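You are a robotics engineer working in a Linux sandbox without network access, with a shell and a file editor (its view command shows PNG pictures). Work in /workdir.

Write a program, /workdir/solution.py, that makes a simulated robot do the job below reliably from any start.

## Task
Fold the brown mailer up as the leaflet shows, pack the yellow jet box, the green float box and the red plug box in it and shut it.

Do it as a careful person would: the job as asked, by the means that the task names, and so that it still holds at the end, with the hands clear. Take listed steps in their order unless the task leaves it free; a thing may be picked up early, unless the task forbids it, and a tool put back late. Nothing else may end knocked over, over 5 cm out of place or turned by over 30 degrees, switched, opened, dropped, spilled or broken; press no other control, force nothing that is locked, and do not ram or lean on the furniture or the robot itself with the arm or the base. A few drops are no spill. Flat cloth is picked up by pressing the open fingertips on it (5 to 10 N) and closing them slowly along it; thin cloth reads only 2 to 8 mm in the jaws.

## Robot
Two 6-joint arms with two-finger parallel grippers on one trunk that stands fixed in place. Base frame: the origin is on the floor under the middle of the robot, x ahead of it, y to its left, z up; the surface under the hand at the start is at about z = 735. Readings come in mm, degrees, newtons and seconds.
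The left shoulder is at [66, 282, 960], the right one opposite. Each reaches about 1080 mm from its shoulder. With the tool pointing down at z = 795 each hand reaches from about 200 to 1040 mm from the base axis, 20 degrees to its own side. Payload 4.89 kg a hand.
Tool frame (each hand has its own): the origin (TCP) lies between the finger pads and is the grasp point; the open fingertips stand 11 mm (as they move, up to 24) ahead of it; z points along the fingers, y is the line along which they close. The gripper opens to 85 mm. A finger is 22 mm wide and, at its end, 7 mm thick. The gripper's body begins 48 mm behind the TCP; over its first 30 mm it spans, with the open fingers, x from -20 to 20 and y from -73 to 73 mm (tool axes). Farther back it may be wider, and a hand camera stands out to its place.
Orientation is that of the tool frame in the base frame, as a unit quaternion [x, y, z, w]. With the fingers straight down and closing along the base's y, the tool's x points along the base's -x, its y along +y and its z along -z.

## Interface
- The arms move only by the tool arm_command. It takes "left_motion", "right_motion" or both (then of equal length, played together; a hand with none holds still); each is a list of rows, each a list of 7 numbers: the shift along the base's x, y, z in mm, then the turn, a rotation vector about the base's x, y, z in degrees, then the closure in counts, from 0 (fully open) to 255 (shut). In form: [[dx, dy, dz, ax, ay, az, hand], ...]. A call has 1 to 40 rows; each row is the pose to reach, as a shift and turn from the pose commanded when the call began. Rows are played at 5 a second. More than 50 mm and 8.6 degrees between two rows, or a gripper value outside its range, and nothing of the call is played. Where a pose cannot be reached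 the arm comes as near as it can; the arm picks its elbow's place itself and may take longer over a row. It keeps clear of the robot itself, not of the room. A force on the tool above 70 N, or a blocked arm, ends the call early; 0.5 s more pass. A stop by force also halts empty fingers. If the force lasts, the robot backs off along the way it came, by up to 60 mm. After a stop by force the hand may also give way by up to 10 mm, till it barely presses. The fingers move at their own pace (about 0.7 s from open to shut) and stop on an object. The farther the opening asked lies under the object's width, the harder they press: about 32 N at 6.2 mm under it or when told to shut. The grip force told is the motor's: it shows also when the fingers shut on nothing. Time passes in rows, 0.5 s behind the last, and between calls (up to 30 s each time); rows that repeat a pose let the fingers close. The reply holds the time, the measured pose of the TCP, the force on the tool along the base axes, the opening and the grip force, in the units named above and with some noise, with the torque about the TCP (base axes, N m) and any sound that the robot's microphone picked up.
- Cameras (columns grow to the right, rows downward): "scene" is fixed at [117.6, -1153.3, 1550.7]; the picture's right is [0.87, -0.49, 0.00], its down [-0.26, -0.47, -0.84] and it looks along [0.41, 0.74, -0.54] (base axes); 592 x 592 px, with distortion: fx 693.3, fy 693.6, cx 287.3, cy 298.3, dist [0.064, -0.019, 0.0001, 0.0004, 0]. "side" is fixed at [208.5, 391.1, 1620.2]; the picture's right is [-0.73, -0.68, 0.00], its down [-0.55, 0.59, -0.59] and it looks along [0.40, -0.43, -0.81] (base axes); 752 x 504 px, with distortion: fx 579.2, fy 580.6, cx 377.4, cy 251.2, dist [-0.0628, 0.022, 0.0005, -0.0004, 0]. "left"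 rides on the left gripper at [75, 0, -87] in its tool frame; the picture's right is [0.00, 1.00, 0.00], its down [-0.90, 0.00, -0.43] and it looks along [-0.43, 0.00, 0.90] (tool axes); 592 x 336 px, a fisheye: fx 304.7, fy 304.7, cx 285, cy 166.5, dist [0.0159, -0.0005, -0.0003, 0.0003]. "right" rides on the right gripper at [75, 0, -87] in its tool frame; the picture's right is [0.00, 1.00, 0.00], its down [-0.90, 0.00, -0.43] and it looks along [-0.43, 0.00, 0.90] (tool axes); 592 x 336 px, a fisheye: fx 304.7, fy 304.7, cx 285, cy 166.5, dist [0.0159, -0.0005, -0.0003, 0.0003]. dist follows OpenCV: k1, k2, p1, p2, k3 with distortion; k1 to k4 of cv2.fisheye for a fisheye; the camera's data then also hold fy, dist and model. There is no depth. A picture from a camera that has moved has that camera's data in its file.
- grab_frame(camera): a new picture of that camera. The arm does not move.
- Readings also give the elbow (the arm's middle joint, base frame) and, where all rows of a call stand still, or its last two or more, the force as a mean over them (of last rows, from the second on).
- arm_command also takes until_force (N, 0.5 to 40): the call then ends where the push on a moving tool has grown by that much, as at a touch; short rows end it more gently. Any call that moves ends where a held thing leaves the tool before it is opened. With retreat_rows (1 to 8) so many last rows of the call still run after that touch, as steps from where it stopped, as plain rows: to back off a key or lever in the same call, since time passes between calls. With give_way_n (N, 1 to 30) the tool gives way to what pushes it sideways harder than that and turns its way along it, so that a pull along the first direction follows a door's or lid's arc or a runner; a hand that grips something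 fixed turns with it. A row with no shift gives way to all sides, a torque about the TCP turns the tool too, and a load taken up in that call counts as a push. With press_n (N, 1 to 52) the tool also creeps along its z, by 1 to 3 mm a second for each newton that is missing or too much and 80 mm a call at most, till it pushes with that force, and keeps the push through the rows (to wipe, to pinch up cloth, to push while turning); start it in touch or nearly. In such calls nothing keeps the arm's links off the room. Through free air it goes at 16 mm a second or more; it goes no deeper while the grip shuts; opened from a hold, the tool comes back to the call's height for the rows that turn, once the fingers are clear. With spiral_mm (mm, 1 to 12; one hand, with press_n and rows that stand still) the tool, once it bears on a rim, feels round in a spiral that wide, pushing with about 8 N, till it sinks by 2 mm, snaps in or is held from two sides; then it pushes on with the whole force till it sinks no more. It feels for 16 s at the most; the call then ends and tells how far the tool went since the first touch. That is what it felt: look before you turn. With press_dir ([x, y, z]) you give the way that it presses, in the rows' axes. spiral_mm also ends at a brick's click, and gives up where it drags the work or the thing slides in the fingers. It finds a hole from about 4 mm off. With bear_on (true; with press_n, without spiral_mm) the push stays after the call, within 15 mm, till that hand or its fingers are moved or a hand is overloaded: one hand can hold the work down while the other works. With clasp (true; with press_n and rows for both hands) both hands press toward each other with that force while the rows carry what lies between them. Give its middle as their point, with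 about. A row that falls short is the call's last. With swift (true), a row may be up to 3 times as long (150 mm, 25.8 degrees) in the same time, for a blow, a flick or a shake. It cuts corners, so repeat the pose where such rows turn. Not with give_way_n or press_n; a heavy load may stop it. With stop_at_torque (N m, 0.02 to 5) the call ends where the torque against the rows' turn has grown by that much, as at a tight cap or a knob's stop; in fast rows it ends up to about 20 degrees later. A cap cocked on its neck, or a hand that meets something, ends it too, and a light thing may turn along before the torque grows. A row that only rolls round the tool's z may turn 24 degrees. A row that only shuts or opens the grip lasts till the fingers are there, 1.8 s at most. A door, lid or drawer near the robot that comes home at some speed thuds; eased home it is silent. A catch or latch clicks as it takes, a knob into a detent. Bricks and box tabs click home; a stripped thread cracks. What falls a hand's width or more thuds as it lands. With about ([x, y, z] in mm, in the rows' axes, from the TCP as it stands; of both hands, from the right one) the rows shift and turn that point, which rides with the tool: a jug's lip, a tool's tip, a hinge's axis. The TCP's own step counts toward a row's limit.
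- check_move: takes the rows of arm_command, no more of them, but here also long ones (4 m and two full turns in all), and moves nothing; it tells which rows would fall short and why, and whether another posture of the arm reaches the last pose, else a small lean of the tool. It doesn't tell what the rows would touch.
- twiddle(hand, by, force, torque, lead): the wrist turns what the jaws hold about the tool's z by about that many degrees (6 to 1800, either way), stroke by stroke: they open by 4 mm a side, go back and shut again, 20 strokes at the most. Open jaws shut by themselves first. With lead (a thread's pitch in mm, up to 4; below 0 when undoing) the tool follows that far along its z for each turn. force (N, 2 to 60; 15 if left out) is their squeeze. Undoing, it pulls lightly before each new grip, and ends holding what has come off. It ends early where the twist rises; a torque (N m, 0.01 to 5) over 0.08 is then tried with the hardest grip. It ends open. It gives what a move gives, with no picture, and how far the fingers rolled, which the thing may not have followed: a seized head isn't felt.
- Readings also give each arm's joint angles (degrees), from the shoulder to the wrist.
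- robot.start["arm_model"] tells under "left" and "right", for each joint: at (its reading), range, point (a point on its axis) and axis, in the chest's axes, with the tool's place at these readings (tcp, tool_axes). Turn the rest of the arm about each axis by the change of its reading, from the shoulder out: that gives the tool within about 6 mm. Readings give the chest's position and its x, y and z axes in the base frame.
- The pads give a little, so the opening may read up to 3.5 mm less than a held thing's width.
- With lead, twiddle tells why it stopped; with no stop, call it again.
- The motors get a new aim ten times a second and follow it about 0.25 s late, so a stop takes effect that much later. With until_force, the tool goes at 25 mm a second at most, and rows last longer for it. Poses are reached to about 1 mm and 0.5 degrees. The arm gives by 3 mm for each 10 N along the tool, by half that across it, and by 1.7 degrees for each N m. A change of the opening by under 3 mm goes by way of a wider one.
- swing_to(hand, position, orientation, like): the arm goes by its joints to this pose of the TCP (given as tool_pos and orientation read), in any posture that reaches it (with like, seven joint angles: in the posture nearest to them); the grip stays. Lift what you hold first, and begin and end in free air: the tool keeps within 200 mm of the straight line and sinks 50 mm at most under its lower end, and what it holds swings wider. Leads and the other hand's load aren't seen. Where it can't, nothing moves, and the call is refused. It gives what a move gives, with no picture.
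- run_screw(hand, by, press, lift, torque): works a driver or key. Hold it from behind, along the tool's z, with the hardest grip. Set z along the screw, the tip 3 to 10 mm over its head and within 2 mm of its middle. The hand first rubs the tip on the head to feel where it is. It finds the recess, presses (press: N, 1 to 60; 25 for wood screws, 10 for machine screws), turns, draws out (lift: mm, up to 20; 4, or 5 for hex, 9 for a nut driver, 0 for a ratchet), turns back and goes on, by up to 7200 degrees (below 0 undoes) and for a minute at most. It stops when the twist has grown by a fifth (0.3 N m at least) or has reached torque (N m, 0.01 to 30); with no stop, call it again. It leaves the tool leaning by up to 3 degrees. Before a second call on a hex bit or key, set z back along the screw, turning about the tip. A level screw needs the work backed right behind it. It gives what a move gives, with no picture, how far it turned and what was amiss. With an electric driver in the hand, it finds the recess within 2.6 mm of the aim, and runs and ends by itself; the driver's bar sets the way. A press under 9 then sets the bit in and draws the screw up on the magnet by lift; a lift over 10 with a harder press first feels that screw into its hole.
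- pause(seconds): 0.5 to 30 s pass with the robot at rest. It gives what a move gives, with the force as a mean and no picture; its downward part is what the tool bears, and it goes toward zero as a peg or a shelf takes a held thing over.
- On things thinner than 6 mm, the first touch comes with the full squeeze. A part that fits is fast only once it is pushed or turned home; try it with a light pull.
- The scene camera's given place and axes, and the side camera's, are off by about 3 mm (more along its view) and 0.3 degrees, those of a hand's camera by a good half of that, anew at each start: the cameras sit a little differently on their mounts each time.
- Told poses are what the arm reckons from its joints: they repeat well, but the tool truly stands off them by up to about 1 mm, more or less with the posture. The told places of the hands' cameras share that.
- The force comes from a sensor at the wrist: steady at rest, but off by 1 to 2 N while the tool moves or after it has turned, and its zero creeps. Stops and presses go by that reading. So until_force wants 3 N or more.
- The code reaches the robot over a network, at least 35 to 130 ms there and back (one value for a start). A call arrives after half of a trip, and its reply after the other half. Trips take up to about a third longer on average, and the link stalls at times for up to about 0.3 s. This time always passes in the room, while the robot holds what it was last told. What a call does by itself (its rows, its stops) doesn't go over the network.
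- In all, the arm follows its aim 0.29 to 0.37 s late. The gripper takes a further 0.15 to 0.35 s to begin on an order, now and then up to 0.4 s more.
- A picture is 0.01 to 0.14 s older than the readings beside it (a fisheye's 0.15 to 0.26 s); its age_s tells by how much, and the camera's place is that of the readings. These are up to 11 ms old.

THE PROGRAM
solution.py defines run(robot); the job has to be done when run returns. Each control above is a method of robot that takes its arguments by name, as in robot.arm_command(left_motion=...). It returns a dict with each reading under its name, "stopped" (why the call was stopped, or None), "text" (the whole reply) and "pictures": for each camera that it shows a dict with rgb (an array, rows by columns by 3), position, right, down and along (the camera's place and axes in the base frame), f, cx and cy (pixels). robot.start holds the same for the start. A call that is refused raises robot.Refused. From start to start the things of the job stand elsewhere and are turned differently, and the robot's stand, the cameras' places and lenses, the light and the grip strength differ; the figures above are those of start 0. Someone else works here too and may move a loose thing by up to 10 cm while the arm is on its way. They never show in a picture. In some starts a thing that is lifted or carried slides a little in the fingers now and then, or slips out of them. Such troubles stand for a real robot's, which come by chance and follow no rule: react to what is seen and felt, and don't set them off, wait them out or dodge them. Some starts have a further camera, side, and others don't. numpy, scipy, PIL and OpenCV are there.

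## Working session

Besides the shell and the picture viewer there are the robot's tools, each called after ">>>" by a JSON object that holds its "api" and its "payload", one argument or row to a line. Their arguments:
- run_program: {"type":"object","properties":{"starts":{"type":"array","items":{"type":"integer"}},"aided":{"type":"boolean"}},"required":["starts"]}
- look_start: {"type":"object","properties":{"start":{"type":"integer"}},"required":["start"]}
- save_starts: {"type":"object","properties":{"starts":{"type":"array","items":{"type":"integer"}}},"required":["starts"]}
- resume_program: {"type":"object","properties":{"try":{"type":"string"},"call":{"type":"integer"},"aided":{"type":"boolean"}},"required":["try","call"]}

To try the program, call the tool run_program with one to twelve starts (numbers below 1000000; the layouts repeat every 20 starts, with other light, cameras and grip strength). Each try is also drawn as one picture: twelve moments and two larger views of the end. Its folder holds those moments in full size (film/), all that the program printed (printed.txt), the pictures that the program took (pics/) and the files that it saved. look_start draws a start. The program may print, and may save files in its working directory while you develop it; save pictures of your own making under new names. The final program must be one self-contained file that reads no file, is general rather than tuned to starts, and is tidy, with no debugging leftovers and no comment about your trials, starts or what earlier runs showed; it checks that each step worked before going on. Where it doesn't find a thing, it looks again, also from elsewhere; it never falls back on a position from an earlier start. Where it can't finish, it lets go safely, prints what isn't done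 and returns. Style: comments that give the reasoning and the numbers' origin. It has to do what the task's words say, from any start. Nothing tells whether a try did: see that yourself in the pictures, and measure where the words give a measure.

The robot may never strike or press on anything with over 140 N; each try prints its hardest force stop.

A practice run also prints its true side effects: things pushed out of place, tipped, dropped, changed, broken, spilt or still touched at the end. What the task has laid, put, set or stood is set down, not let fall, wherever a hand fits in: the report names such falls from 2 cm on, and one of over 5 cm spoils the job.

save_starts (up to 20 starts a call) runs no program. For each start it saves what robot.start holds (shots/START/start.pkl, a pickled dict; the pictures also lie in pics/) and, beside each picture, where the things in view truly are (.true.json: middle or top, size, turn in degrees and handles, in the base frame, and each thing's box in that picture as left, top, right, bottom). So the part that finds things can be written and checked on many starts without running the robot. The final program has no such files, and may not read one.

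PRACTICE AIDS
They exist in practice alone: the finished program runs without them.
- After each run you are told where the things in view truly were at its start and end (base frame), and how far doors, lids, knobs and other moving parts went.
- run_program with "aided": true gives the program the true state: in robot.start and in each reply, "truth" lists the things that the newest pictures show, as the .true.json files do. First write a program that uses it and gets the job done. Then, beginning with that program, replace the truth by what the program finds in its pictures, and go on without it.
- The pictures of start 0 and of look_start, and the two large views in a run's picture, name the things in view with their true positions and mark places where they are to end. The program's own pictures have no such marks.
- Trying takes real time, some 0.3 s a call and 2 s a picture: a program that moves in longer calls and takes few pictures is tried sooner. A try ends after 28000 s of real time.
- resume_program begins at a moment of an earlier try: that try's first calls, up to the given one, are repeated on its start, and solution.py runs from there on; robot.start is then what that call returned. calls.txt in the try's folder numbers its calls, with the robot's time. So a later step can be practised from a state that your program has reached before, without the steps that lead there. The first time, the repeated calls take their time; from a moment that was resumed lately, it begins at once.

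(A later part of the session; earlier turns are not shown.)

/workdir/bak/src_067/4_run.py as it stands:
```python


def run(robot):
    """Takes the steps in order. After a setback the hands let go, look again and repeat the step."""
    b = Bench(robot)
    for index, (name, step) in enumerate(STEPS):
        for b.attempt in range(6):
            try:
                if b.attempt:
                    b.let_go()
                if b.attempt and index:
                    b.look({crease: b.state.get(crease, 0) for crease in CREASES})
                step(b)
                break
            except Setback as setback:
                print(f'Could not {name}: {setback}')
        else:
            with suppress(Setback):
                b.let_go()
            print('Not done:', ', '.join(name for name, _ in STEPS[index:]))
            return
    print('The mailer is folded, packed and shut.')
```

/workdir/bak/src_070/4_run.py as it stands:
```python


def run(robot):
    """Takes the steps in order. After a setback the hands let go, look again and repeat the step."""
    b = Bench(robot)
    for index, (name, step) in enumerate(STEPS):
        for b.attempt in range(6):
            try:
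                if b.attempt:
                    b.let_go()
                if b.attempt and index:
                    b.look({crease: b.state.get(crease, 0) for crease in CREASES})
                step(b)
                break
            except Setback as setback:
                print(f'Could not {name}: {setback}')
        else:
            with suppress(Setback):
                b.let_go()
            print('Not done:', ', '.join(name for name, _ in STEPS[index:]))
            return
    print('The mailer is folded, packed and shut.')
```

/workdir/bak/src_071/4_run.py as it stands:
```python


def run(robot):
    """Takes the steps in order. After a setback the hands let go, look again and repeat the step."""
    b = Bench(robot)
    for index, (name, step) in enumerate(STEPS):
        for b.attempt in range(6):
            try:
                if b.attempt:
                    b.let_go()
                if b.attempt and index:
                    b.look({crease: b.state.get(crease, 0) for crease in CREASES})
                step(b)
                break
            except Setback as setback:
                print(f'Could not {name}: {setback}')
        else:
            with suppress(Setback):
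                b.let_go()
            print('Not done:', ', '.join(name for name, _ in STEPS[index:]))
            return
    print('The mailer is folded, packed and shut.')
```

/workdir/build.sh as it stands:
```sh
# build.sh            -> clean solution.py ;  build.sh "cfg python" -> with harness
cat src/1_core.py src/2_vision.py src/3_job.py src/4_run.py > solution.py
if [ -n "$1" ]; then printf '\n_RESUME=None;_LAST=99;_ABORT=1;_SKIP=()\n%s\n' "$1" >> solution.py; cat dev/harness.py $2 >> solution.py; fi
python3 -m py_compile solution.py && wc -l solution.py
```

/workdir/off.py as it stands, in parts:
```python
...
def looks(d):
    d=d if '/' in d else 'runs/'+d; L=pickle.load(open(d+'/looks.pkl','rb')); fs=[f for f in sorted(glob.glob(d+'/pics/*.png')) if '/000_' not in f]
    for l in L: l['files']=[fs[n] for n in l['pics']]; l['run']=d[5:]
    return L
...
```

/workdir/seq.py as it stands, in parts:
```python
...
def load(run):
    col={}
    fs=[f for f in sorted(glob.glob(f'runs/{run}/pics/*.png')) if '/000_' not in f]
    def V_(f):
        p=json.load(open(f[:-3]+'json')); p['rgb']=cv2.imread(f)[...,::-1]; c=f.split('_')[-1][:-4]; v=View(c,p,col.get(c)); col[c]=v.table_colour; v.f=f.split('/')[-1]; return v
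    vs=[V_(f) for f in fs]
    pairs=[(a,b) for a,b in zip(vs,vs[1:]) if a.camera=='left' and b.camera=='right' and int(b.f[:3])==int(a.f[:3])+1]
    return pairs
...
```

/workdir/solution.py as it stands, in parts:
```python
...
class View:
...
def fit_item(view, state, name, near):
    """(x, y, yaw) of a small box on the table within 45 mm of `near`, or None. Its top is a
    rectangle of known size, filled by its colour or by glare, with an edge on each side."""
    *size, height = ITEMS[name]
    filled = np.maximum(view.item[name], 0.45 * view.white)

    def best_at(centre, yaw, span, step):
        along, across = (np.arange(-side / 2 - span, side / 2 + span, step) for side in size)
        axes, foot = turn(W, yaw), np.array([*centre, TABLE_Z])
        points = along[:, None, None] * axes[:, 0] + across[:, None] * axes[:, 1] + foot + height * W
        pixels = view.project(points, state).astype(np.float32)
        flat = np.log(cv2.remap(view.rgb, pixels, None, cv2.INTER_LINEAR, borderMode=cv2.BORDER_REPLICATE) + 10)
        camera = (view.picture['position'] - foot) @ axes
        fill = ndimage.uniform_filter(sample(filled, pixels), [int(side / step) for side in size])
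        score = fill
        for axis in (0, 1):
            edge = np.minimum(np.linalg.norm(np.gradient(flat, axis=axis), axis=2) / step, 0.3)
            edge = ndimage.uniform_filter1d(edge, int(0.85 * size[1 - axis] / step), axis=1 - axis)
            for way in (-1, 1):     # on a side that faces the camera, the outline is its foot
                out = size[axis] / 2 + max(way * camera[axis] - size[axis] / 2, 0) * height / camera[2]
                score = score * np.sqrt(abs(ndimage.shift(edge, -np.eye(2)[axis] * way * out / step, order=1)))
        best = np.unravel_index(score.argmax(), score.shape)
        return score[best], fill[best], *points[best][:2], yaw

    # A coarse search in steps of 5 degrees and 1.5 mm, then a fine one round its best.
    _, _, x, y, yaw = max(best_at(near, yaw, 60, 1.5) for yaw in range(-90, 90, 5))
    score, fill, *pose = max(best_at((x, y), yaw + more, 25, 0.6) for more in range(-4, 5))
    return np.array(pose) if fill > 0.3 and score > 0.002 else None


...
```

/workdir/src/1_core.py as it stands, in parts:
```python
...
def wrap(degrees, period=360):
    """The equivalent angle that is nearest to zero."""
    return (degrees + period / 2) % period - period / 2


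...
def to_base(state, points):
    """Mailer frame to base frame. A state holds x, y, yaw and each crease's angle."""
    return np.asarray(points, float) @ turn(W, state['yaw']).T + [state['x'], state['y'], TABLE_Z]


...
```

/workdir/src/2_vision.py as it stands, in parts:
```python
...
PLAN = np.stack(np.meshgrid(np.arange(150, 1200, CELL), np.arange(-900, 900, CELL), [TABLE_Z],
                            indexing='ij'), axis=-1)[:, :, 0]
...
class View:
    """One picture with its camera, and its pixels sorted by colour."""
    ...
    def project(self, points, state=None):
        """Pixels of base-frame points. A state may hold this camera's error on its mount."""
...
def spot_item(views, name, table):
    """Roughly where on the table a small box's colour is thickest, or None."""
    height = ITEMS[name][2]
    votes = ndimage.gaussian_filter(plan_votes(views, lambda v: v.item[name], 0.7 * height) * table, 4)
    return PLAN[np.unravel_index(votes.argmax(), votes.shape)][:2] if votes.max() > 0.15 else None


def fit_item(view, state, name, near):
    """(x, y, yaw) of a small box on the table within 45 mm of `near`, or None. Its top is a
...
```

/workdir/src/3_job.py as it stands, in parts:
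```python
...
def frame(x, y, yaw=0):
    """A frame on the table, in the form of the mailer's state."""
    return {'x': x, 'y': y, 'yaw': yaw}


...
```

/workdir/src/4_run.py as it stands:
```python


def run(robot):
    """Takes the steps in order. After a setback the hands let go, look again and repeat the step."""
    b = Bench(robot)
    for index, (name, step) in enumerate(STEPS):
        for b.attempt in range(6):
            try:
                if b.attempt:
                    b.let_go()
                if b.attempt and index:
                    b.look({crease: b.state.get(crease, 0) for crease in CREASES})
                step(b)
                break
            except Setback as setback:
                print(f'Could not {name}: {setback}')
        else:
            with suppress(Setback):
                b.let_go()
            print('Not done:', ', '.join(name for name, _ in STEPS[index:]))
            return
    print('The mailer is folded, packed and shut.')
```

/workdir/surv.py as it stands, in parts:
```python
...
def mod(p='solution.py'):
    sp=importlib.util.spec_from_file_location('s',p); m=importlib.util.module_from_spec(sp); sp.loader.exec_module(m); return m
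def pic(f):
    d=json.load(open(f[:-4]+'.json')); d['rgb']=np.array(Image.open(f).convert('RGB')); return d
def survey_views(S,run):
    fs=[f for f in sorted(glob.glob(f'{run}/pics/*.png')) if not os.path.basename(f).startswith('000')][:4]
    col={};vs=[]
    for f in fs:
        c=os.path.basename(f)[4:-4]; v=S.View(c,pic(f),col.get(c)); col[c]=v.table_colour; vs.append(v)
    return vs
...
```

>>> {"api": "run_program", "payload": {
  "starts": [8000,8012,8003]
}}

```text
start 8000: the program ran to its end; ended at 499 s after 251 calls; force stops 0; side effects: none; picture: runs/074_start8000/film.png
truly, at the start (base frame, mm): brown mailer middle [636.0, -62.0, 736.0], turned -79.0 degrees; yellow jet box middle [610.0, 318.0, 743.0], turned 139.0 degrees; brown mailer inside top [640.0, -62.0, 738.0], turned -79.0 degrees; green float box middle [765.0, 219.0, 747.0], turned -18.0 degrees; red plug box middle [721.0, -391.0, 746.0], turned 62.0 degrees; mailer leaflet middle [903.0, -438.0, 868.0], turned -84.0 degrees; brown mailer left inner wall middle [601.0, 127.0, 736.0], turned to 0.0 degrees (shut 90.0, open 0.0); brown mailer left wall top middle [607.0, 92.0, 736.0], turned to 0.0 degrees (shut 90.0, open 0.0); brown mailer right inner wall middle [671.0, -251.0, 736.0], turned to 0.0 degrees (shut 90.0, open 0.0); brown mailer left outer wall middle [614.0, 57.0, 736.0], turned to -0.0 degrees (shut 90.0, open 0.0); brown mailer left back ear middle [700.0, 60.0, 736.0], turned to 0.0 degrees (shut 90.0, open 0.0); brown mailer right wall top middle [664.0, -217.0, 736.0], turned to 0.0 degrees (shut 90.0, open 0.0); brown mailer left front ear middle [532.0, 29.0, 736.0], turned to -0.0 degrees (shut 90.0, open 0.0); brown mailer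 left lid wing middle [786.0, 68.0, 736.0], turned to 0.0 degrees (shut 90.0, open 0.0); brown mailer right outer wall middle [658.0, -181.0, 736.0], turned to -0.0 degrees (shut 90.0, open 0.0); brown mailer right back ear middle [739.0, -154.0, 736.0], turned to 0.0 degrees (shut 90.0, open 0.0)
truly, at the end (base frame, mm): brown mailer middle [608.0, 89.0, 736.0], turned -85.0 degrees; yellow jet box middle [610.0, 110.0, 746.0], turned -174.0 degrees; brown mailer inside top [612.0, 89.0, 738.0], turned -85.0 degrees; green float box middle [610.0, 118.0, 767.0], turned 5.0 degrees; red plug box middle [616.0, 59.0, 749.0], turned 5.0 degrees; brown mailer right lid wing middle [680.0, -7.0, 854.0], turned to 0.4 degrees (shut 90.0, open 0.0); brown mailer left lid wing middle [664.0, 195.0, 854.0], turned to 0.3 degrees (shut 90.0, open 0.0); brown mailer right wall top middle [615.0, 4.0, 801.0], turned to 92.1 degrees (shut 90.0, open 0.0); brown mailer left wall top middle [602.0, 174.0, 801.0], turned to 93.2 degrees (shut 90.0, open 0.0); brown mailer right outer wall middle [615.0, 1.0, 769.0], turned to 89.6 degrees (shut 90.0, open 0.0); brown mailer left outer wall middle [601.0, 177.0, 769.0], turned to 89.6 degrees (shut 90.0, open 0.0); brown mailer right inner wall middle [615.0, 8.0, 769.0], turned to 87.3 degrees (shut 90.0, open 0.0); brown mailer right front ear middle [585.0, 2.0, 768.0], turned to 89.5 degrees (shut 90.0, open 0.0); brown mailer left front ear middle [572.0, 172.0, 768.0], turned to 89.5 degrees (shut 90.0, open 0.0); brown mailer left inner wall middle [602.0, 170.0, 769.0], turned to 86.2 degrees (shut 90.0, open 0.0); brown mailer right back ear middle [648.0, 7.0, 770.0], turned to 89.4 degrees (shut 90.0, open 0.0)
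truly, parts that move: brown mailer left inner wall turns from 90 (shut) to 0 (open) degrees: 0 at the start, 0 to 123.9 on the way, 86.2 at the end; brown mailer left wall top turns from 90 (shut) to 0 (open) degrees: 0 at the start, -0.8 to 93.2 on the way, 93.2 at the end; brown mailer right inner wall turns from 90 (shut) to 0 (open) degrees: 0 at the start, 0 to 109.4 on the way, 87.3 at the end; brown mailer left outer wall turns from 90 (shut) to 0 (open) degrees: -0 at the start, -0 to 90.4 on the way, 89.6 at the end; brown mailer left back ear turns from 90 (shut) to 0 (open) degrees: 0 at the start, -70.9 to 154.8 on the way, 89.4 at the end; brown mailer right wall top turns from 90 (shut) to 0 (open) degrees: 0 at the start, -0.8 to 92.2 on the way, 92.1 at the end; brown mailer left front ear turns from 90 (shut) to 0 (open) degrees: -0 at the start, -69.9 to 161 on the way, 89.5 at the end; brown mailer left lid wing turns from 90 (shut) to 0 (open) degrees: 0 at the start, 0 to 0.4 on the way, 0.3 at the end

start 8012: the program ran to its end; ended at 476 s after 241 calls; force stops 0; side effects: none; picture: runs/074_start8012/film.png
truly, at the start (base frame, mm): brown mailer middle [545.0, -15.0, 736.0], turned -69.0 degrees; yellow jet box middle [498.0, 269.0, 743.0], turned 94.0 degrees; brown mailer inside top [548.0, -14.0, 738.0], turned -69.0 degrees; green float box middle [780.0, 346.0, 747.0], turned 125.0 degrees; red plug box middle [582.0, -302.0, 746.0], turned 124.0 degrees; brown mailer right inner wall middle [615.0, -194.0, 736.0], turned to 0.0 degrees (shut 90.0, open 0.0); brown mailer left lid wing middle [667.0, 141.0, 736.0], turned to 0.0 degrees (shut 90.0, open 0.0); brown mailer left inner wall middle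 [474.0, 164.0, 736.0], turned to 0.0 degrees (shut 90.0, open 0.0); brown mailer right wall top middle [602.0, -161.0, 736.0], turned to 0.0 degrees (shut 90.0, open 0.0); brown mailer left back ear middle [584.0, 117.0, 736.0], turned to 0.0 degrees (shut 90.0, open 0.0); brown mailer right outer wall middle [589.0, -128.0, 736.0], turned to -0.0 degrees (shut 90.0, open 0.0); brown mailer left wall top middle [487.0, 131.0, 736.0], turned to 0.0 degrees (shut 90.0, open 0.0); mailer leaflet middle [796.0, -423.0, 868.0], turned -83.0 degrees; brown mailer right front ear middle [505.0, -147.0, 736.0], turned to -0.0 degrees (shut 90.0, open 0.0); brown mailer right back ear middle [663.0, -85.0, 736.0], turned to 0.0 degrees (shut 90.0, open 0.0); brown mailer left outer wall middle [500.0, 98.0, 736.0], turned to -0.0 degrees (shut 90.0, open 0.0)
truly, at the end (base frame, mm): brown mailer middle [516.0, 13.0, 736.0], turned -87.0 degrees; yellow jet box middle [517.0, 38.0, 746.0], turned -176.0 degrees; brown mailer inside top [520.0, 13.0, 738.0], turned -87.0 degrees; green float box middle [520.0, 47.0, 767.0], turned -176.0 degrees; red plug box middle [522.0, -17.0, 749.0], turned -177.0 degrees; brown mailer right lid wing middle [584.0, -85.0, 854.0], turned to 0.1 degrees (shut 90.0, open 0.0); brown mailer left lid wing middle [572.0, 117.0, 854.0], turned to 0.2 degrees (shut 90.0, open 0.0); brown mailer right wall top middle [521.0, -72.0, 801.0], turned to 93.2 degrees (shut 90.0, open 0.0); brown mailer left wall top middle [511.0, 98.0, 801.0], turned to 93.7 degrees (shut 90.0, open 0.0); brown mailer right outer wall middle [521.0, -76.0, 769.0], turned to 89.6 degrees (shut 90.0, open 0.0); brown mailer left outer wall middle [511.0, 101.0,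 769.0], turned to 89.6 degrees (shut 90.0, open 0.0); brown mailer right front ear middle [491.0, -74.0, 768.0], turned to 89.5 degrees (shut 90.0, open 0.0); brown mailer right inner wall middle [521.0, -69.0, 769.0], turned to 86.2 degrees (shut 90.0, open 0.0); brown mailer left front ear middle [481.0, 96.0, 768.0], turned to 89.5 degrees (shut 90.0, open 0.0); brown mailer left inner wall middle [511.0, 94.0, 769.0], turned to 85.7 degrees (shut 90.0, open 0.0); brown mailer right back ear middle [553.0, -70.0, 769.0], turned to 89.4 degrees (shut 90.0, open 0.0)
truly, parts that move: brown mailer right inner wall turns from 90 (shut) to 0 (open) degrees: 0 at the start, 0 to 110 on the way, 86.2 at the end; brown mailer left lid wing turns from 90 (shut) to 0 (open) degrees: 0 at the start, 0 to 0.2 on the way, 0.2 at the end; brown mailer left inner wall turns from 90 (shut) to 0 (open) degrees: 0 at the start, 0 to 102.9 on the way, 85.7 at the end; brown mailer right wall top turns from 90 (shut) to 0 (open) degrees: 0 at the start, -0.9 to 95 on the way, 93.2 at the end; brown mailer left back ear turns from 90 (shut) to 0 (open) degrees: 0 at the start, -72.5 to 156.1 on the way, 89.4 at the end; brown mailer right outer wall turns from 90 (shut) to 0 (open) degrees: -0 at the start, -0 to 90.4 on the way, 89.6 at the end; brown mailer left wall top turns from 90 (shut) to 0 (open) degrees: 0 at the start, -0.9 to 97.1 on the way, 93.7 at the end; brown mailer right front ear turns from 90 (shut) to 0 (open) degrees: -0 at the start, -72.1 to 158.8 on the way, 89.5 at the end

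start 8003: the program ran to its end; ended at 482 s after 252 calls; force stops 0; side effects: float box is still touched; picture: runs/074_start8003/film.png
truly, at the start (base frame, mm): brown mailer middle [539.0, -71.0, 736.0], turned -78.0 degrees; yellow jet box middle [602.0, 192.0, 743.0], turned 32.0 degrees; brown mailer inside top [543.0, -71.0, 738.0], turned -78.0 degrees; green float box middle [760.0, 123.0, 747.0], turned 25.0 degrees; red plug box middle [496.0, -364.0, 746.0], turned -92.0 degrees; brown mailer right inner wall middle [580.0, -259.0, 736.0], turned to 0.0 degrees (shut 90.0, open 0.0); brown mailer right wall top middle [572.0, -225.0, 736.0], turned to 0.0 degrees (shut 90.0, open 0.0); brown mailer left inner wall middle [499.0, 116.0, 736.0], turned to 0.0 degrees (shut 90.0, open 0.0); brown mailer right front ear middle [479.0, -196.0, 736.0], turned to -0.0 degrees (shut 90.0, open 0.0); brown mailer right outer wall middle [565.0, -190.0, 736.0], turned to -0.0 degrees (shut 90.0, open 0.0); brown mailer left wall top middle [506.0, 82.0, 736.0], turned to 0.0 degrees (shut 90.0, open 0.0); brown mailer left back ear middle [600.0, 53.0, 736.0], turned to 0.0 degrees (shut 90.0, open 0.0); brown mailer left outer wall middle [514.0, 47.0, 736.0], turned to -0.0 degrees (shut 90.0, open 0.0); brown mailer right back ear middle [645.0, -160.0, 736.0], turned to 0.0 degrees (shut 90.0, open 0.0); brown mailer left lid wing middle [686.0, 63.0, 736.0], turned to 0.0 degrees (shut 90.0, open 0.0); mailer leaflet middle [806.0, -439.0, 868.0], turned -91.0 degrees
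truly, at the end (base frame, mm): brown mailer middle [522.0, -10.0, 736.0], turned -90.0 degrees; yellow jet box middle [523.0, 7.0, 746.0], turned -1.0 degrees; brown mailer inside top [526.0, -10.0, 738.0], turned -90.0 degrees; green float box middle [805.0, 219.0, 747.0], turned 0.0 degrees; red plug box middle [496.0, -364.0, 746.0], turned -92.0 degrees; brown mailer right lid wing middle [585.0, -112.0, 854.0], turned to 0.2 degrees (shut 90.0, open 0.0); brown mailer right wall top middle [522.0, -95.0, 801.0], turned to 91.5 degrees (shut 90.0, open 0.0); brown mailer right outer wall middle [522.0, -99.0, 769.0], turned to 89.6 degrees (shut 90.0, open 0.0); brown mailer right front ear middle [491.0, -95.0, 768.0], turned to 89.5 degrees (shut 90.0, open 0.0); brown mailer right inner wall middle [522.0, -92.0, 769.0], turned to 87.9 degrees (shut 90.0, open 0.0); brown mailer right back ear middle [554.0, -96.0, 770.0], turned to 89.4 degrees (shut 90.0, open 0.0); brown mailer tuck flap middle [586.0, -11.0, 934.0], turned to 11.6 degrees (shut 90.0, open 0.0); brown mailer lid middle [586.0, -11.0, 854.0], turned to 0.6 degrees (shut 90.0, open 0.0); brown mailer front wall middle [468.0, -10.0, 769.0], turned to 89.8 degrees (shut 90.0, open 0.0); brown mailer left lid wing middle [586.0, 90.0, 854.0], turned to 0.3 degrees (shut 90.0, open 0.0); brown mailer back wall middle [579.0, -10.0, 769.0], turned to 85.1 degrees (shut 90.0, open 0.0)
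truly, parts that move: brown mailer right inner wall turns from 90 (shut) to 0 (open) degrees: 0 at the start, 0 to 134.7 on the way, 87.9 at the end; brown mailer right wall top turns from 90 (shut) to 0 (open) degrees: 0 at the start, -0.9 to 92.3 on the way, 91.5 at the end; brown mailer left inner wall turns from 90 (shut) to 0 (open) degrees: 0 at the start, 0 to 136.6 on the way, 86.3 at the end; brown mailer right front ear turns from 90 (shut) to 0 (open) degrees: -0 at the start, -74.1 to 158 on the way, 89.5 at the end; brown mailer right outer wall turns from 90 (shut) to 0 (open) degrees: -0 at the start, -0 to 90.4 on the way, 89.6 at the end; brown mailer left wall top turns from 90 (shut) to 0 (open) degrees: 0 at the start, 0 to 93.1 on the way, 93.1 at the end; brown mailer left back ear turns from 90 (shut) to 0 (open) degrees: 0 at the start, -70.7 to 156.3 on the way, 89.4 at the end; brown mailer left outer wall turns from 90 (shut) to 0 (open) degrees: -0 at the start, -0 to 90.4 on the way, 89.6 at the end
Could not lay the blank ready: the fingers met something on their way round the green float box
Could not pack the green float box: the fingers met something on their way round the green float box
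ABORT pack the green float box the fingers met something on their way round the green float box
```

```bash
cd /workdir && sh build.sh; grep -n "SETBACK\|ITEM\|pick+\|aim_at" runs/074_start8003/log.txt | cut -c1-220; grep -n "ITEM" runs/074_start8000/log.txt runs/074_start8012/log.txt | cut -c1-120
```

```text
1309 solution.py
7:9 aim_at_item+6 t=10 |l[115,245,130] e[0.2,0.3,0.3] F[1,0,0] o85.2 
8:ITEM 4 yel [602.25298956 190.72306215  32.        ]
9:11 aim_at_item+16 t=12 |l[117,244,72] e[0.6,-0.4,-0.1] F[-1,1,-2] o59.2 
10:12 aim_at_item+17 t=14 |l[117,244,32] e[0.0,-0.5,-0.1] F[-1,-1,0] o59.2 
11:13 aim_at_item+6 t=16 |l[117,244,32] e[-0.1,-0.5,0.0] F[-1,0,0] o59.2 
12:ITEM 5 yel [603.15893274 190.6929375   32.        ]
13:15 pick+4 t=18 |l[118,244,1] e[0.4,-0.2,-0.4] F[0,0,0] o59.2 
14:16 pick+6 t=20 |l[118,244,2] e[0.4,-0.3,-0.2] F[0,0,0] o44.9 
21:23 aim_at_item+6 t=36 |l[256,147,130] e[-1.0,-0.2,0.4] F[1,0,0] o84.8 
22:ITEM 6 gre [761.06623376 121.84160117  25.        ]
23:25 aim_at_item+16 t=37 |l[257,144,75] e[-0.9,-0.3,-0.1] F[-1,-1,0] o63.9 
24:26 aim_at_item+17 t=40 |l[257,144,35] e[-0.7,-0.5,-0.2] F[1,0,0] o63.9 
25:27 aim_at_item+6 t=41 |l[257,143,35] e[-0.7,-0.5,-0.1] F[0,0,0] o63.9 
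26:ITEM 7 gre [763.01931324 127.82787552 -65.        ]
27:29 pick+4 t=45 |l[261,150,17] e[0.1,-0.0,12.5] F[4,1,4] o63.9 |r[-81,-194,300] e[0.2,0.1,-0.1] F[0,0,0] o85.2 STOP:stopped in row 17 (left hand): the force on the tool changed by as muc 
28:SETBACK lay the blank ready the fingers met something on their way round the green float box
42:45 aim_at_item+6 t=68 |l[262,146,130] e[-0.7,0.0,0.3] F[2,0,2] o84.0 
43:ITEM 12 gre [761.10035037 121.84306535  25.        ]
44:47 aim_at_item+16 t=70 |l[258,144,75] e[-0.2,-0.1,-0.3] F[0,0,0] o63.9 
45:48 aim_at_item+17 t=72 |l[258,143,35] e[-0.7,-0.4,0.2] F[1,0,0] o63.9 
46:49 aim_at_item+6 t=73 |l[258,143,35] e[-0.6,-0.4,0.3] F[1,-1,0] o63.9 
47:ITEM 13 gre [761.33541252 121.29752634  26.        ]
48:51 pick+4 t=75 |l[258,143,4] e[-0.5,-0.2,-0.6] F[-1,0,1] o63.9 
49:52 pick+6 t=77 |l[258,143,5] e[-0.6,-0.1,0.4] F[-1,0,3] o49.1 
201:210 aim_at_item+6 t=419 |l[110,286,130] e[0.1,-0.2,-0.2] F[0,1,1] o85.2 
202:ITEM 42 yel [665.89834614 273.41048667  -1.        ]
203:212 aim_at_item+16 t=420 |l[141,285,72] e[0.3,-0.3,-0.1] F[0,0,1] o59.2 
204:213 aim_at_item+17 t=422 |l[141,285,32] e[0.2,-0.1,0.1] F[2,1,0] o59.2 
205:214 aim_at_item+6 t=424 |l[141,285,32] e[0.2,-0.1,0.2] F[1,1,0] o59.2 
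206:ITEM 43 yel [666.0087262  273.49992385  -1.        ]
207:216 pick+4 t=426 |l[141,285,2] e[0.4,-0.2,0.2] F[0,0,0] o59.2 
208:217 pick+6 t=428 |l[141,285,2] e[0.4,-0.1,0.3] F[0,0,0] o44.9 
218:227 aim_at_item+6 t=446 |l[260,229,130] e[-0.2,0.6,0.2] F[-1,0,0] o84.8 
219:ITEM 46 gre [806.69647906 218.29653998  -1.        ]
220:229 aim_at_item+16 t=447 |l[282,232,75] e[0.3,0.5,0.2] F[0,-1,0] o63.9 
221:230 aim_at_item+17 t=449 |l[282,232,35] e[-0.0,0.7,-0.0] F[-1,0,0] o63.9 
222:231 aim_at_item+6 t=450 |l[282,232,35] e[-0.0,0.7,-0.4] F[0,0,1] o63.9 
223:ITEM 47 gre [809.88597715 223.69314088 -91.        ]
224:233 pick+4 t=455 |l[285,238,18] e[0.3,0.5,12.6] F[3,2,4] o63.9 |r[-10,-195,185] e[0.1,-0.0,-0.1] F[-1,1,0] o85.2 STOP:stopped in row 17 (left hand): the force on the tool changed by as muc 
225:SETBACK pack the green float box the fingers met something on their way round the green float box
237:245 aim_at_item+6 t=473 |l[260,228,130] e[-0.3,0.3,-0.3] F[1,0,0] o84.0 
238:ITEM 50 gre [806.69647906 218.79653998  -1.        ]
239:247 aim_at_item+16 t=475 |l[282,232,75] e[-0.6,0.1,0.5] F[0,0,0] o63.9 
240:248 aim_at_item+17 t=477 |l[282,232,35] e[-0.6,-0.2,-0.0] F[1,0,0] o63.9 
241:249 aim_at_item+6 t=478 |l[282,232,35] e[-0.6,-0.2,-0.0] F[1,0,0] o63.9 
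242:ITEM 51 gre [810.2 224.  -90. ]
243:251 pick+4 t=482 |l[286,237,18] e[-0.2,-0.4,13.0] F[3,2,4] o63.9 |r[-11,-195,185] e[-0.2,-0.3,-0.2] F[-1,1,0] o85.2 STOP:stopped in row 17 (left hand): the force on the tool changed by as muc 
244:SETBACK pack the green float box the fingers met something on their way round the green float box
runs/074_start8000/log.txt:8:ITEM 4 yel [610.18908287 317.73903935 -41.        ]
runs/074_start8000/log.txt:12:ITEM 5 yel [610.11181995 317.53826385 -41.        ]
runs/074_start8000/log.txt:22:ITEM 6 gre [764.56528993 218.67555887 -17.        ]
runs/074_start8000/log.txt:26:ITEM 7 gre [765.11559625 217.94854818 -18.        ]
runs/074_start8000/log.txt:193:ITEM 40 yel [744.6 370.8   0. ]
runs/074_start8000/log.txt:197:ITEM 41 yel [744.6 370.8   0. ]
runs/074_start8000/log.txt:210:ITEM 44 gre [869.2 340.3   0. ]
runs/074_start8000/log.txt:214:ITEM 45 gre [869.3 340.2   0. ]
runs/074_start8000/log.txt:227:ITEM 48 red [ 721.75522325 -391.61652805   63.        ]
runs/074_start8000/log.txt:231:ITEM 49 red [ 720.50202695 -392.60797976   63.        ]
runs/074_start8012/log.txt:8:ITEM 4 yel [497.24289775 267.06723713 -87.        ]
runs/074_start8012/log.txt:12:ITEM 5 yel [496.90518725 269.04725146 -87.        ]
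runs/074_start8012/log.txt:22:ITEM 6 red [ 579.9825525  -301.64878408  -55.        ]
runs/074_start8012/log.txt:26:ITEM 7 red [ 581.19240407 -300.78868628  -56.        ]
runs/074_start8012/log.txt:184:ITEM 38 yel [505.5 389.3   0. ]
runs/074_start8012/log.txt:188:ITEM 39 yel [505.5 389.9   0. ]
runs/074_start8012/log.txt:201:ITEM 42 gre [779.51391878 345.3528984  -55.        ]
runs/074_start8012/log.txt:205:ITEM 43 gre [777.42584609 348.39732851 -55.        ]
runs/074_start8012/log.txt:218:ITEM 46 red [ 575.8 -354.6    0. ]
runs/074_start8012/log.txt:222:ITEM 47 red [ 575.9 -354.6    0. ]
```

```bash
cd /workdir && ls runs/074_start8003/pics | grep png | tr '\n' ' '; sed -n 1,100p src/2_vision.py; cat surv5.py | head -40
```

```text
000_left.png 000_right.png 000_scene.png 000_side.png 003_left.png 004_right.png 007_left.png 008_right.png 011_left.png 016_left.png 029_left.png 034_left.png 048_left.png 049_right.png 052_left.png 053_right.png 057_left.png 062_left.png 073_left.png 074_right.png 081_left.png 082_right.png 089_left.png 090_right.png 092_left.png 093_right.png 096_left.png 097_right.png 099_left.png 100_right.png 117_left.png 118_right.png 125_left.png 126_right.png 137_left.png 138_right.png 147_left.png 148_right.png 165_left.png 166_right.png 182_left.png 183_right.png 214_left.png 215_right.png 246_left.png 247_right.png 250_left.png 254_left.png 264_left.png 265_right.png 268_left.png 272_left.png 283_left.png 284_right.png 287_left.png 291_left.png 294_scene.png 
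# ---------------------------------------------------------------- vision

YELLOW, GREEN, RED = 'yellow jet box', 'green float box', 'red plug box'
ITEMS = {YELLOW: (70, 45, 17), GREEN: (60, 50, 24), RED: (85, 22, 22)}      # length, width, height
# log(red / blue) over the table's own is about 0.5 on card and 0.1 on grey or white.
CARD_WARMTH = 0.28
# A plan of everything the arms can reach, in cells of 5 mm: rows run along x, columns along y.
CELL = 5.0
PLAN = np.stack(np.meshgrid(np.arange(150, 1200, CELL), np.arange(-900, 900, CELL), [TABLE_Z],
                            indexing='ij'), axis=-1)[:, :, 0]


def sample(image, pixels):
    """Bilinear values of an image at (column, row) pixels of any shape; 0 outside."""
    return ndimage.map_coordinates(image.astype(np.float32), [pixels[..., 1], pixels[..., 0]], order=1)


def plan_cells(points):
    """(column, row) in the plan of base-frame points."""
    return ((np.asarray(points)[..., :2] - PLAN[0, 0, :2]) / CELL)[..., ::-1]


def largest_part(mask):
    labels, count = ndimage.label(mask)
    return labels == 1 + np.argmax(np.bincount(labels.ravel())[1:]) if count else mask


class View:
    """One picture with its camera, and its pixels sorted by colour."""

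    def __init__(self, camera, picture, table_colour=None):
        self.camera, self.picture = camera, picture
        self.rgb = cv2.GaussianBlur(np.asarray(picture['rgb'], np.float32), (0, 0), 0.7)
        log = np.log(self.rgb + 4)
        colour = np.dstack([log[..., 0] - log[..., 1], log[..., 2] - log[..., 1], log.max(axis=2)])
        # Each camera has its own cast and gain, so colours count from the green table's.
        self.table_colour = self._table_colour(colour) if table_colour is None else table_colour
        red, blue, light = np.moveaxis(colour - self.table_colour, 2, 0)
        self.warmth = red - blue
        lit = light > -1.1                      # darker than that are the black hands
        self.table = lit & (abs(red) < 0.1) & (abs(blue) < 0.1)
        self.surely_table = self.table & (red < 0.06)       # the grey-green wall begins at 0.08
        self.card = lit & (self.warmth > CARD_WARMTH) & (red < 0.55) & (blue > -0.5)
        self.mailer = largest_part(self.card)   # not its drawings on the leaflet
        self.white = (light > 0.25) & (red > 0.1) & (self.warmth < CARD_WARMTH)
        self.backdrop = self.table | ((light > -0.4) & (self.warmth < CARD_WARMTH))
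        # Each limit lies between the box's print and the card or table next to it in hue.
        self.item = {RED: lit & (red > 0.65) & (blue > -0.35),
                     YELLOW: lit & (blue < -0.55) & (red > 0.2) & (red < 0.6),
                     GREEN: lit & (red < -0.16) & (blue < -0.08)}

    def _table_colour(self, colour):
        """The commonest colour among the greener half of what lies ahead of the robot."""
        pixels = self.project(PLAN[(abs(PLAN[..., 0] - 680) < 200) & (abs(PLAN[..., 1]) < 500)])
        seen = np.stack([sample(colour[..., k], pixels) for k in range(3)], axis=1)
        seen = seen[seen[:, 2] > 4.2]                               # in the picture, and not the dark hands
        if len(seen) < 100:
            raise Setback(f'the {self.camera} camera does not show the table')
        seen = seen[seen[:, 1] < np.median(seen[:, 1]) + 0.12]      # not the bluish floor
        seen = seen[seen[:, 0] <= np.percentile(seen[:, 0], 5) + 0.1]
        return np.median(seen, axis=0)

    def project(self, points, state=None):
        """Pixels of base-frame points. A state may hold this camera's error on its mount."""
        picture = self.picture
        mount = np.array([(state or {}).get((self.camera, k), 0.0) for k in range(6)])
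        axes = np.array([picture['right'], picture['down'], picture['along']])
        local = ((points - np.array(picture['position'])) @ axes.T - mount[:3]) @ turn(mount[3:], 1)
        across, ahead = local[..., :2], local[..., 2:]
        radius = np.maximum(np.linalg.norm(across, axis=-1, keepdims=True), 1e-9)
        k = picture.get('dist', [0] * 5)
        if picture.get('model') == 'fisheye':
            r = np.arctan2(radius, ahead)
            bent = r * np.polyval([k[3], k[2], k[1], k[0], 1], r * r)
        else:   # the tangential terms stay under a fifth of a pixel
            r = radius / np.maximum(ahead, 1e-3)
            bent = r * np.polyval([k[4], k[1], k[0], 1], np.minimum(r * r, 1.5))
        return (across / radius * bent * [picture['f'], picture.get('fy', picture['f'])]
                + [picture['cx'], picture['cy']])

    def silhouette(self, outer, inner):
        """The model's mask, from the pixels of its edge points on either face."""
        mask = np.zeros(self.card.shape, np.uint8)
        for pixels in (outer, (outer + inner) / 2, inner):
            for name in PANELS:
                cv2.fillPoly(mask, [np.round(pixels[EDGE_PANEL == name] * 8).astype(np.int32)], 1, shift=3)
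        return cv2.morphologyEx(mask, cv2.MORPH_CLOSE, np.ones((3, 3), np.uint8))

    def match_outline(self, state, edges, reach):
        """Pairs the model's silhouette with the card's outline, up to `reach` pixels across it.
        Returns the faces and numbers of the paired edge points, their normals and pixels found."""
        outer, inner, ahead = self.project(np.array([edges[0], edges[1], edges[0] + edges[2]]), state)
        mask = self.silhouette(outer, inner)
        normal = (ahead - outer)[:, ::-1] * [1, -1]
        normal /= np.linalg.norm(normal, axis=1, keepdims=True) + 1e-9
        index, normal = np.tile(np.arange(len(outer)), 2), np.r_[normal, -normal]
        face = (np.sum((inner - outer)[index] * normal, axis=1) > 0).astype(int)
        start = np.array([outer, inner])[face, index]
        # An edge point is on the silhouette if there is model behind it and none beyond.
from surv import *
import pickle
from scipy import ndimage
S=mod(); R=pickle.load(open('v/surveys.pkl','rb')); rows=[]
for run,st in R:
    vs=survey_views(S,run); t,l=S.find_table(vs,st); n=int(run.split('start')[1]); r=[n,S.misfit(vs,st)]
    for name in S.ITEMS:
        votes=ndimage.gaussian_filter(S.plan_votes(vs,lambda v:v.item[name],.7*S.ITEMS[name][2])*t,4)
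        p=S.PLAN[np.unravel_index(votes.argmax(),votes.shape)]; far=np.linalg.norm(S.PLAN-p,axis=2)>110
        r+=[votes.max(),votes[far].max()]
    rows.append(r)
A=np.array(rows)
for k,name in enumerate(['misfit','yellow','y false','green','g false','red','r false'],1):
    o=np.argsort(A[:,k]); o=o[::-1] if 'f' in name.split()[-1] else o
    print(name,'median %.3f'%np.median(A[:,k]),[(int(A[i,0]),round(float(A[i,k]),3)) for i in o[:5]])
```

```bash
cd /workdir && cat surv.py | head -30; cat > t1.py <<'E'
from surv import *
import pickle,glob
S=mod(); run='runs/074_start8003'
L=pickle.load(open(run+'/looks.pkl','rb'))
files=[f for f in sorted(glob.glob(run+'/pics/*.png')) if not f.split('/')[-1].startswith('000')]
ims=[]
for l in L:
    if l['kind']=='item' and l['pics'][0] in (7,13,47):
        f=files[l['pics'][0]]; p=json.load(open(f[:-4]+'.json')); p['rgb']=cv2.imread(f)[...,::-1]
        v=S.View('left',p,l['colours']['left']); im=cv2.imread(f); m=im.copy(); m[v.item[S.GREEN]]=(0,255,0); m[v.white]=(255,255,255)
        x,y,yaw=l['result']; c=S.to_base(S.frame(x,y,yaw),[[30,25,24],[30,-25,24],[-30,-25,24],[-30,25,24]])
        cv2.polylines(im,[v.project(c,l['state']).astype(np.int32)],True,(0,0,255),1)
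        ims.append(np.vstack([im,m]))
cv2.imwrite('v/c.png',np.hstack(ims))
E
python3 t1.py
```

```text
import sys,json,glob,os,numpy as np,cv2,importlib.util
from PIL import Image
def mod(p='solution.py'):
    sp=importlib.util.spec_from_file_location('s',p); m=importlib.util.module_from_spec(sp); sp.loader.exec_module(m); return m
def pic(f):
    d=json.load(open(f[:-4]+'.json')); d['rgb']=np.array(Image.open(f).convert('RGB')); return d
def survey_views(S,run):
    fs=[f for f in sorted(glob.glob(f'{run}/pics/*.png')) if not os.path.basename(f).startswith('000')][:4]
    col={};vs=[]
    for f in fs:
        c=os.path.basename(f)[4:-4]; v=S.View(c,pic(f),col.get(c)); col[c]=v.table_colour; vs.append(v)
    return vs
if __name__=='__main__':
    S=mod(); vs=survey_views(S,'runs/'+sys.argv[1])
    st=S.fit_outline(vs,S.find_blank(vs),S.frame(30,30,10)); t,l=S.find_table(vs,st)
    print(st, S.PLAN[t].min(0),S.PLAN[t].max(0),S.PLAN[l].min(0),S.PLAN[l].max(0),[v.table_colour for v in vs[:2]])
    ims=[]
    for v in vs:
        m=np.zeros_like(v.picture['rgb']); m[v.table]=(0,120,0); m[v.card]=(160,110,50); m[v.white]=255
        ims.append(np.hstack([v.picture['rgb'],m]))
    a=cv2.resize(np.vstack(ims),None,fx=.65,fy=.65,interpolation=cv2.INTER_AREA)
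    P=np.zeros((*t.shape,3),np.uint8); P[t]=40; P[...,1]+=(S.plan_votes(vs,lambda v:v.table)>.6).astype(np.uint8)*120; P[...,2]+=(S.plan_votes(vs,lambda v:v.white)>.6).astype(np.uint8)*200; P[l,0]=255
    P=cv2.resize(P.transpose(1,0,2)[::-1],(int(a.shape[0]*210/360),a.shape[0]),interpolation=cv2.INTER_NEAREST)
    Image.fromarray(np.hstack([a,P])).save('v/a.png')
```

View /workdir/v/c.png

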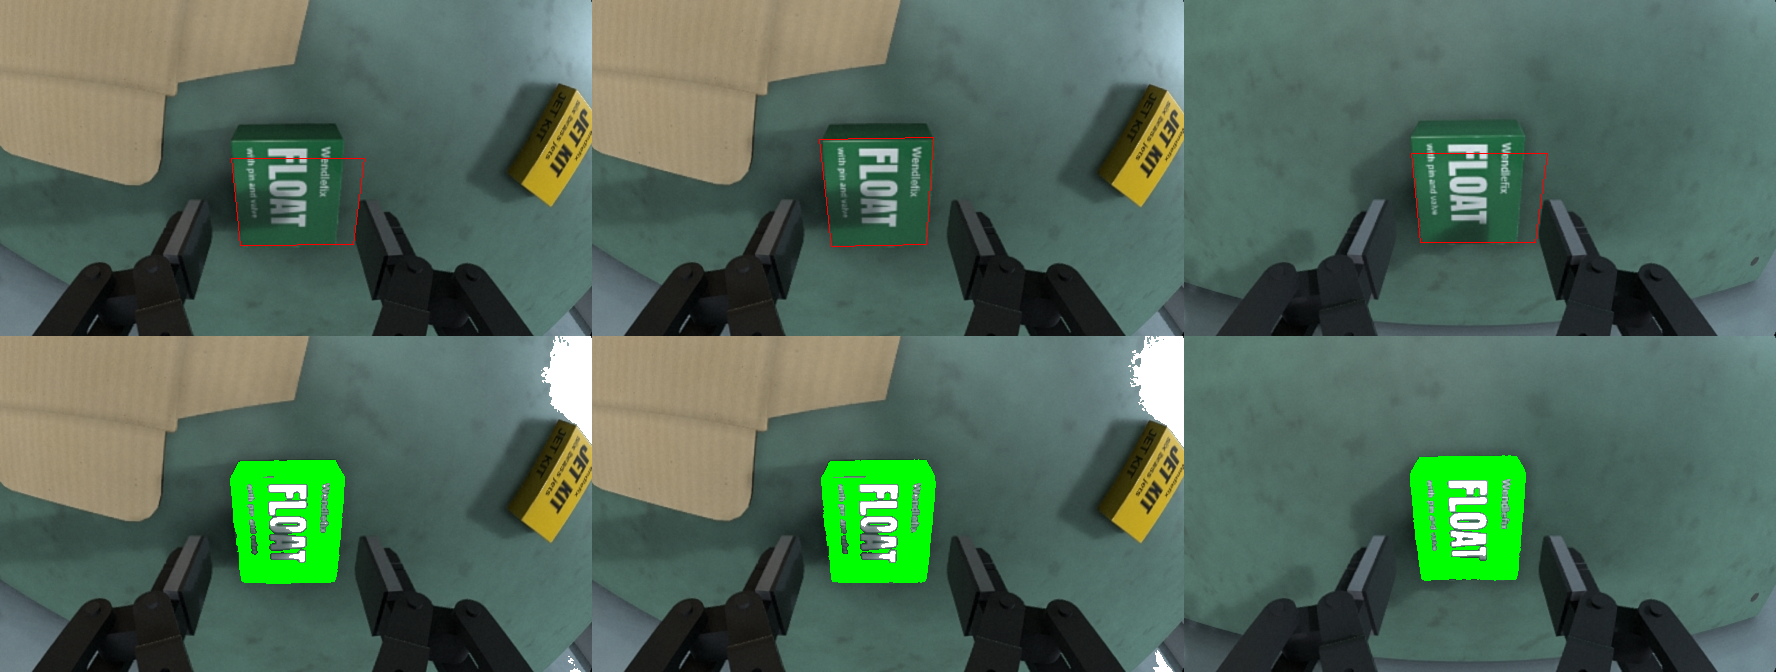

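```bash
cd /workdir && nproc; cat > t2.py <<'E'
# collect every single-hand look at a small box from the recorded whole runs
from surv import *
import pickle
from multiprocessing import Pool
S=mod()
def one(run):
    try: vs=survey_views(S,run)
    except Exception as e: return []
    col={v.camera:v.table_colour for v in vs}
    fs=[f for f in sorted(glob.glob(f'{run}/pics/*.png')) if not os.path.basename(f).startswith('000') and os.path.basename(f)[4:-4] in col]
    num=[int(os.path.basename(f)[:3]) for f in fs]; out=[]
    for f,n in zip(fs,num):
        if n+1 in num or n-1 in num: continue
        c=os.path.basename(f)[4:-4]; p=pic(f); v=S.View(c,p,col[c])
        al=np.array(p['along']); h=al[:2]/np.linalg.norm(al[:2]); tcp=np.array(p['position'][:2])+75*h
        near=np.linalg.norm(S.PLAN[...,:2]-tcp,axis=2)<130
        c2=[(np.linalg.norm(s-tcp),name,s) for name in S.ITEMS for s in [S.spot_item([v],name,near)] if s is not None]
        if not c2: continue
        d,name,s=min(c2,key=lambda r:r[0]); out.append(dict(f=f,cam=c,col=col[c],name=name,near=s,d=d,z=p['position'][2],hyaw=np.degrees(np.arctan2(h[1],h[0])),old=S.fit_item(v,{},name,s)))
    return out
runs=sorted(r for k in ('044','051','055','062','067','070','071','074') for r in glob.glob(f'runs/{k}_*'))
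cv2.setNumThreads(1)
with Pool(4) as P: R=[x for o in P.map(one,runs) for x in o]
pickle.dump(R,open('v/items.pkl','wb')); print(len(R))
for r in R:
    low=r['z']<920
    if r['old'] is None or (low and abs(S.wrap(r['old'][2]-r['hyaw'],180))>12): print(r['f'],r['name'],round(r['d']),low,r['old'],round(r['hyaw']))
E
time python3 t2.py
```

```text
2
940
runs/055_start4004/pics/264_left.png green float box 9 True [701.2 355.3   0. ] 18
runs/055_start4004/pics/286_left.png green float box 6 True [701.3 353.4   0. ] 19
runs/055_start4004/pics/307_left.png green float box 7 True [700.41310696 351.35089704  -2.        ] 16
runs/055_start4004/pics/328_left.png green float box 3 True [700.29253276 349.27220224  -2.        ] 16
runs/055_start4004/pics/353_left.png green float box 80 True [738.22613601 291.32642205  -3.        ] 17
runs/067_start5019/pics/016_left.png yellow jet box 99 True [697.82796893 323.60428765 -37.        ] -19
runs/067_start6010/pics/016_left.png green float box 83 True [631.70408886 219.70523421 -66.        ] -18
runs/071_start8000/pics/034_left.png green float box 85 True [720.06732449 300.82452847  73.        ] -17
runs/071_start8000/pics/039_left.png green float box 5 True [711.19973295 296.66301854 -17.        ] -107
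runs/074_start8003/pics/034_left.png green float box 6 True [763.01931324 127.82787552 -65.        ] 24
runs/074_start8003/pics/062_left.png green float box 10 True [763.1985367  128.22801751 -65.        ] 25
runs/074_start8003/pics/272_left.png green float box 8 True [810.5 223.4 -90. ] -1
runs/074_start8003/pics/291_left.png green float box 9 True [810.50682866 223.38248667 -91.        ] -1
real	2m0.494s
user	3m55.674s
sys	0m1.789s
```

```bash
cd /workdir && cat > t3.py <<'E'
from surv import *
import pickle
from multiprocessing import Pool
src=open('solution.py').read()
src=src.replace("        score = fill\n","        score = fill ** POW\n").replace("    _, _, x, y, yaw = max(best_at(near, yaw, 60, 1.5) for yaw in range(-90, 90, 5))","    ALL[:] = [best_at(near, yaw, 60, 1.5) for yaw in range(-90, 90, 5)]\n    _, _, x, y, yaw = max(ALL)").replace("    return np.array(pose) if fill > 0.3 and score > 0.002 else None","    return np.array(pose), fill, score")
open('/tmp/s2.py','w').write(src+'\nALL=[];POW=1\n'); S=mod('/tmp/s2.py')
R=[r for r in pickle.load(open('v/items.pkl','rb')) if '4004' not in r['f']]
def one(r):
    v=S.View(r['cam'],pic(r['f']),r['col']); out=[]
    for S.POW in (1,4):
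        pose,fill,score=S.fit_item(v,{},r['name'],r['near']); A=np.array(S.ALL); off=abs(S.wrap(A[:,4]-pose[2],180))>20
        out.append([*pose,fill,score/fill**S.POW,A[~off,0].max()/A[off,0].max()])
    return out
cv2.setNumThreads(1)
with Pool(2) as P: O=np.array(P.map(one,R))
for name in S.ITEMS:
  for low in (0,1):
    m=np.array([r['name']==name and (r['z']<920)==low for r in R]); o=O[m]
    print(name,low,m.sum(),'margin p1',np.sort(o[:,0,5])[:5].round(2),np.median(o[:,0,5]).round(2),'p4',np.sort(o[:,1,5])[:5].round(2),np.median(o[:,1,5]).round(2),'fill',np.sort(o[:,1,3])[:3].round(2),'edges',np.sort(o[:,1,4])[:3].round(4))
for r,o in zip(R,O):
    if np.linalg.norm(o[0,:2]-o[1,:2])>1.5 or abs(S.wrap(o[0,2]-o[1,2],180))>2: print(r['f'][5:],r['name'][:3],round(r['d']),o[0].round(2),o[1].round(2))
E
time python3 t3.py
```

```text
yellow jet box 0 149 margin p1 [5.08 5.16 5.47 5.48 5.49] 7.04 p4 [6.84 7.93 7.96 8.04 8.1 ] 11.97 fill [0.76 0.79 0.8 ] edges [0.0757 0.0759 0.0765]
yellow jet box 1 156 margin p1 [1.5  1.85 2.6  2.62 2.69] 3.93 p4 [1.99 2.52 2.89 5.31 5.73] 10.24 fill [0.45 0.57 0.66] edges [0.0173 0.0346 0.0411]
green float box 0 155 margin p1 [1.25 1.34 1.38 1.42 1.43] 2.49 p4 [1.88 1.99 2.01 2.01 2.08] 3.71 fill [0.74 0.74 0.75] edges [0.0133 0.0143 0.0146]
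green float box 1 155 margin p1 [1.01 1.04 1.06 1.06 1.07] 2.2 p4 [1.08 1.33 1.5  1.55 1.59] 3.85 fill [0.44 0.52 0.61] edges [0.0102 0.0117 0.013 ]
red plug box 0 179 margin p1 [3.66 3.74 3.81 3.85 3.9 ] 7.28 p4 [8.24 9.3  9.39 9.4  9.41] 17.6 fill [0.73 0.74 0.74] edges [0.0485 0.0486 0.0496]
red plug box 1 112 margin p1 [3.32 3.37 3.39 4.29 4.76] 9.36 p4 [16.42 16.46 16.55 17.35 19.41] 41.16 fill [0.59 0.61 0.63] edges [0.0392 0.0414 0.0442]
044_start1003/pics/267_left.png gre 9 [ 8.0529e+02  2.1827e+02 -2.0000e+00  7.8000e-01  2.0000e-02  1.0600e+00] [8.0410e+02 2.1829e+02 1.0000e+00 8.0000e-01 2.0000e-02 3.6800e+00]
051_start2009/pics/317_right.png red 9 [ 5.6559e+02 -3.2777e+02 -1.9000e+01  8.1000e-01  4.0000e-02  1.1050e+01] [ 5.6332e+02 -3.2699e+02 -1.9000e+01  8.3000e-01  4.0000e-02  4.4780e+01]
051_start2013/pics/284_left.png gre 14 [ 5.9478e+02  5.7324e+02 -4.0000e+00  7.7000e-01  2.0000e-02  1.7300e+00] [5.9359e+02 5.7389e+02 1.0000e+00 7.9000e-01 2.0000e-02 3.4800e+00]
051_start2014/pics/220_left.png gre 58 [7.4046e+02 2.9261e+02 3.3000e+01 4.3000e-01 3.0000e-02 1.6300e+00] [7.3894e+02 2.9239e+02 3.3000e+01 4.4000e-01 3.0000e-02 1.8600e+00]
051_start2019/pics/035_left.png gre 103 [8.6613e+02 2.4073e+02 5.4000e+01 4.7000e-01 1.0000e-02 1.3700e+00] [8.6879e+02 2.4126e+02 4.6000e+01 5.2000e-01 1.0000e-02 1.5000e+00]
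067_start5016/pics/016_left.png gre 62 [6.2415e+02 4.0050e+02 1.6000e+01 4.6000e-01 2.0000e-02 1.1100e+00] [6.2233e+02 4.0811e+02 2.4000e+01 6.1000e-01 2.0000e-02 1.5900e+00]
067_start6010/pics/016_left.png gre 83 [ 6.3170e+02  2.1971e+02 -6.6000e+01  5.4000e-01  1.0000e-02  1.1200e+00] [ 6.3277e+02  2.1366e+02 -6.3000e+01  6.2000e-01  2.0000e-02  1.0800e+00]
071_start8000/pics/034_left.png gre 85 [7.2007e+02 3.0082e+02 7.3000e+01 6.8000e-01 3.0000e-02 1.5300e+00] [7.1909e+02 2.9959e+02 7.5000e+01 7.0000e-01 3.0000e-02 2.0000e+00]
071_start8006/pics/012_left.png gre 5 [ 6.8368e+02  1.5862e+02 -8.4000e+01  7.7000e-01  2.0000e-02  1.5100e+00] [ 6.8504e+02  1.5812e+02 -8.9000e+01  7.8000e-01  3.0000e-02  1.8800e+00]
074_start8003/pics/034_left.png gre 6 [ 7.6302e+02  1.2783e+02 -6.5000e+01  6.5000e-01  4.0000e-02  1.0700e+00] [7.6132e+02 1.2130e+02 2.5000e+01 7.9000e-01 4.0000e-02 1.6400e+00]
074_start8003/pics/062_left.png gre 10 [ 7.6320e+02  1.2823e+02 -6.5000e+01  6.5000e-01  4.0000e-02  1.0700e+00] [7.6135e+02 1.2130e+02 2.5000e+01 7.9000e-01 4.0000e-02 1.7700e+00]
074_start8003/pics/272_left.png gre 8 [ 8.105e+02  2.234e+02 -9.000e+01  6.600e-01  4.000e-02  1.200e+00] [8.056e+02 2.179e+02 0.000e+00 8.100e-01 4.000e-02 1.550e+00]
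074_start8003/pics/291_left.png gre 9 [ 8.1051e+02  2.2338e+02 -9.1000e+01  6.6000e-01  4.0000e-02  1.0900e+00] [8.062e+02 2.179e+02 0.000e+00 8.100e-01 4.000e-02 1.760e+00]
real	2m23.813s
user	4m44.537s
sys	0m0.257s
```

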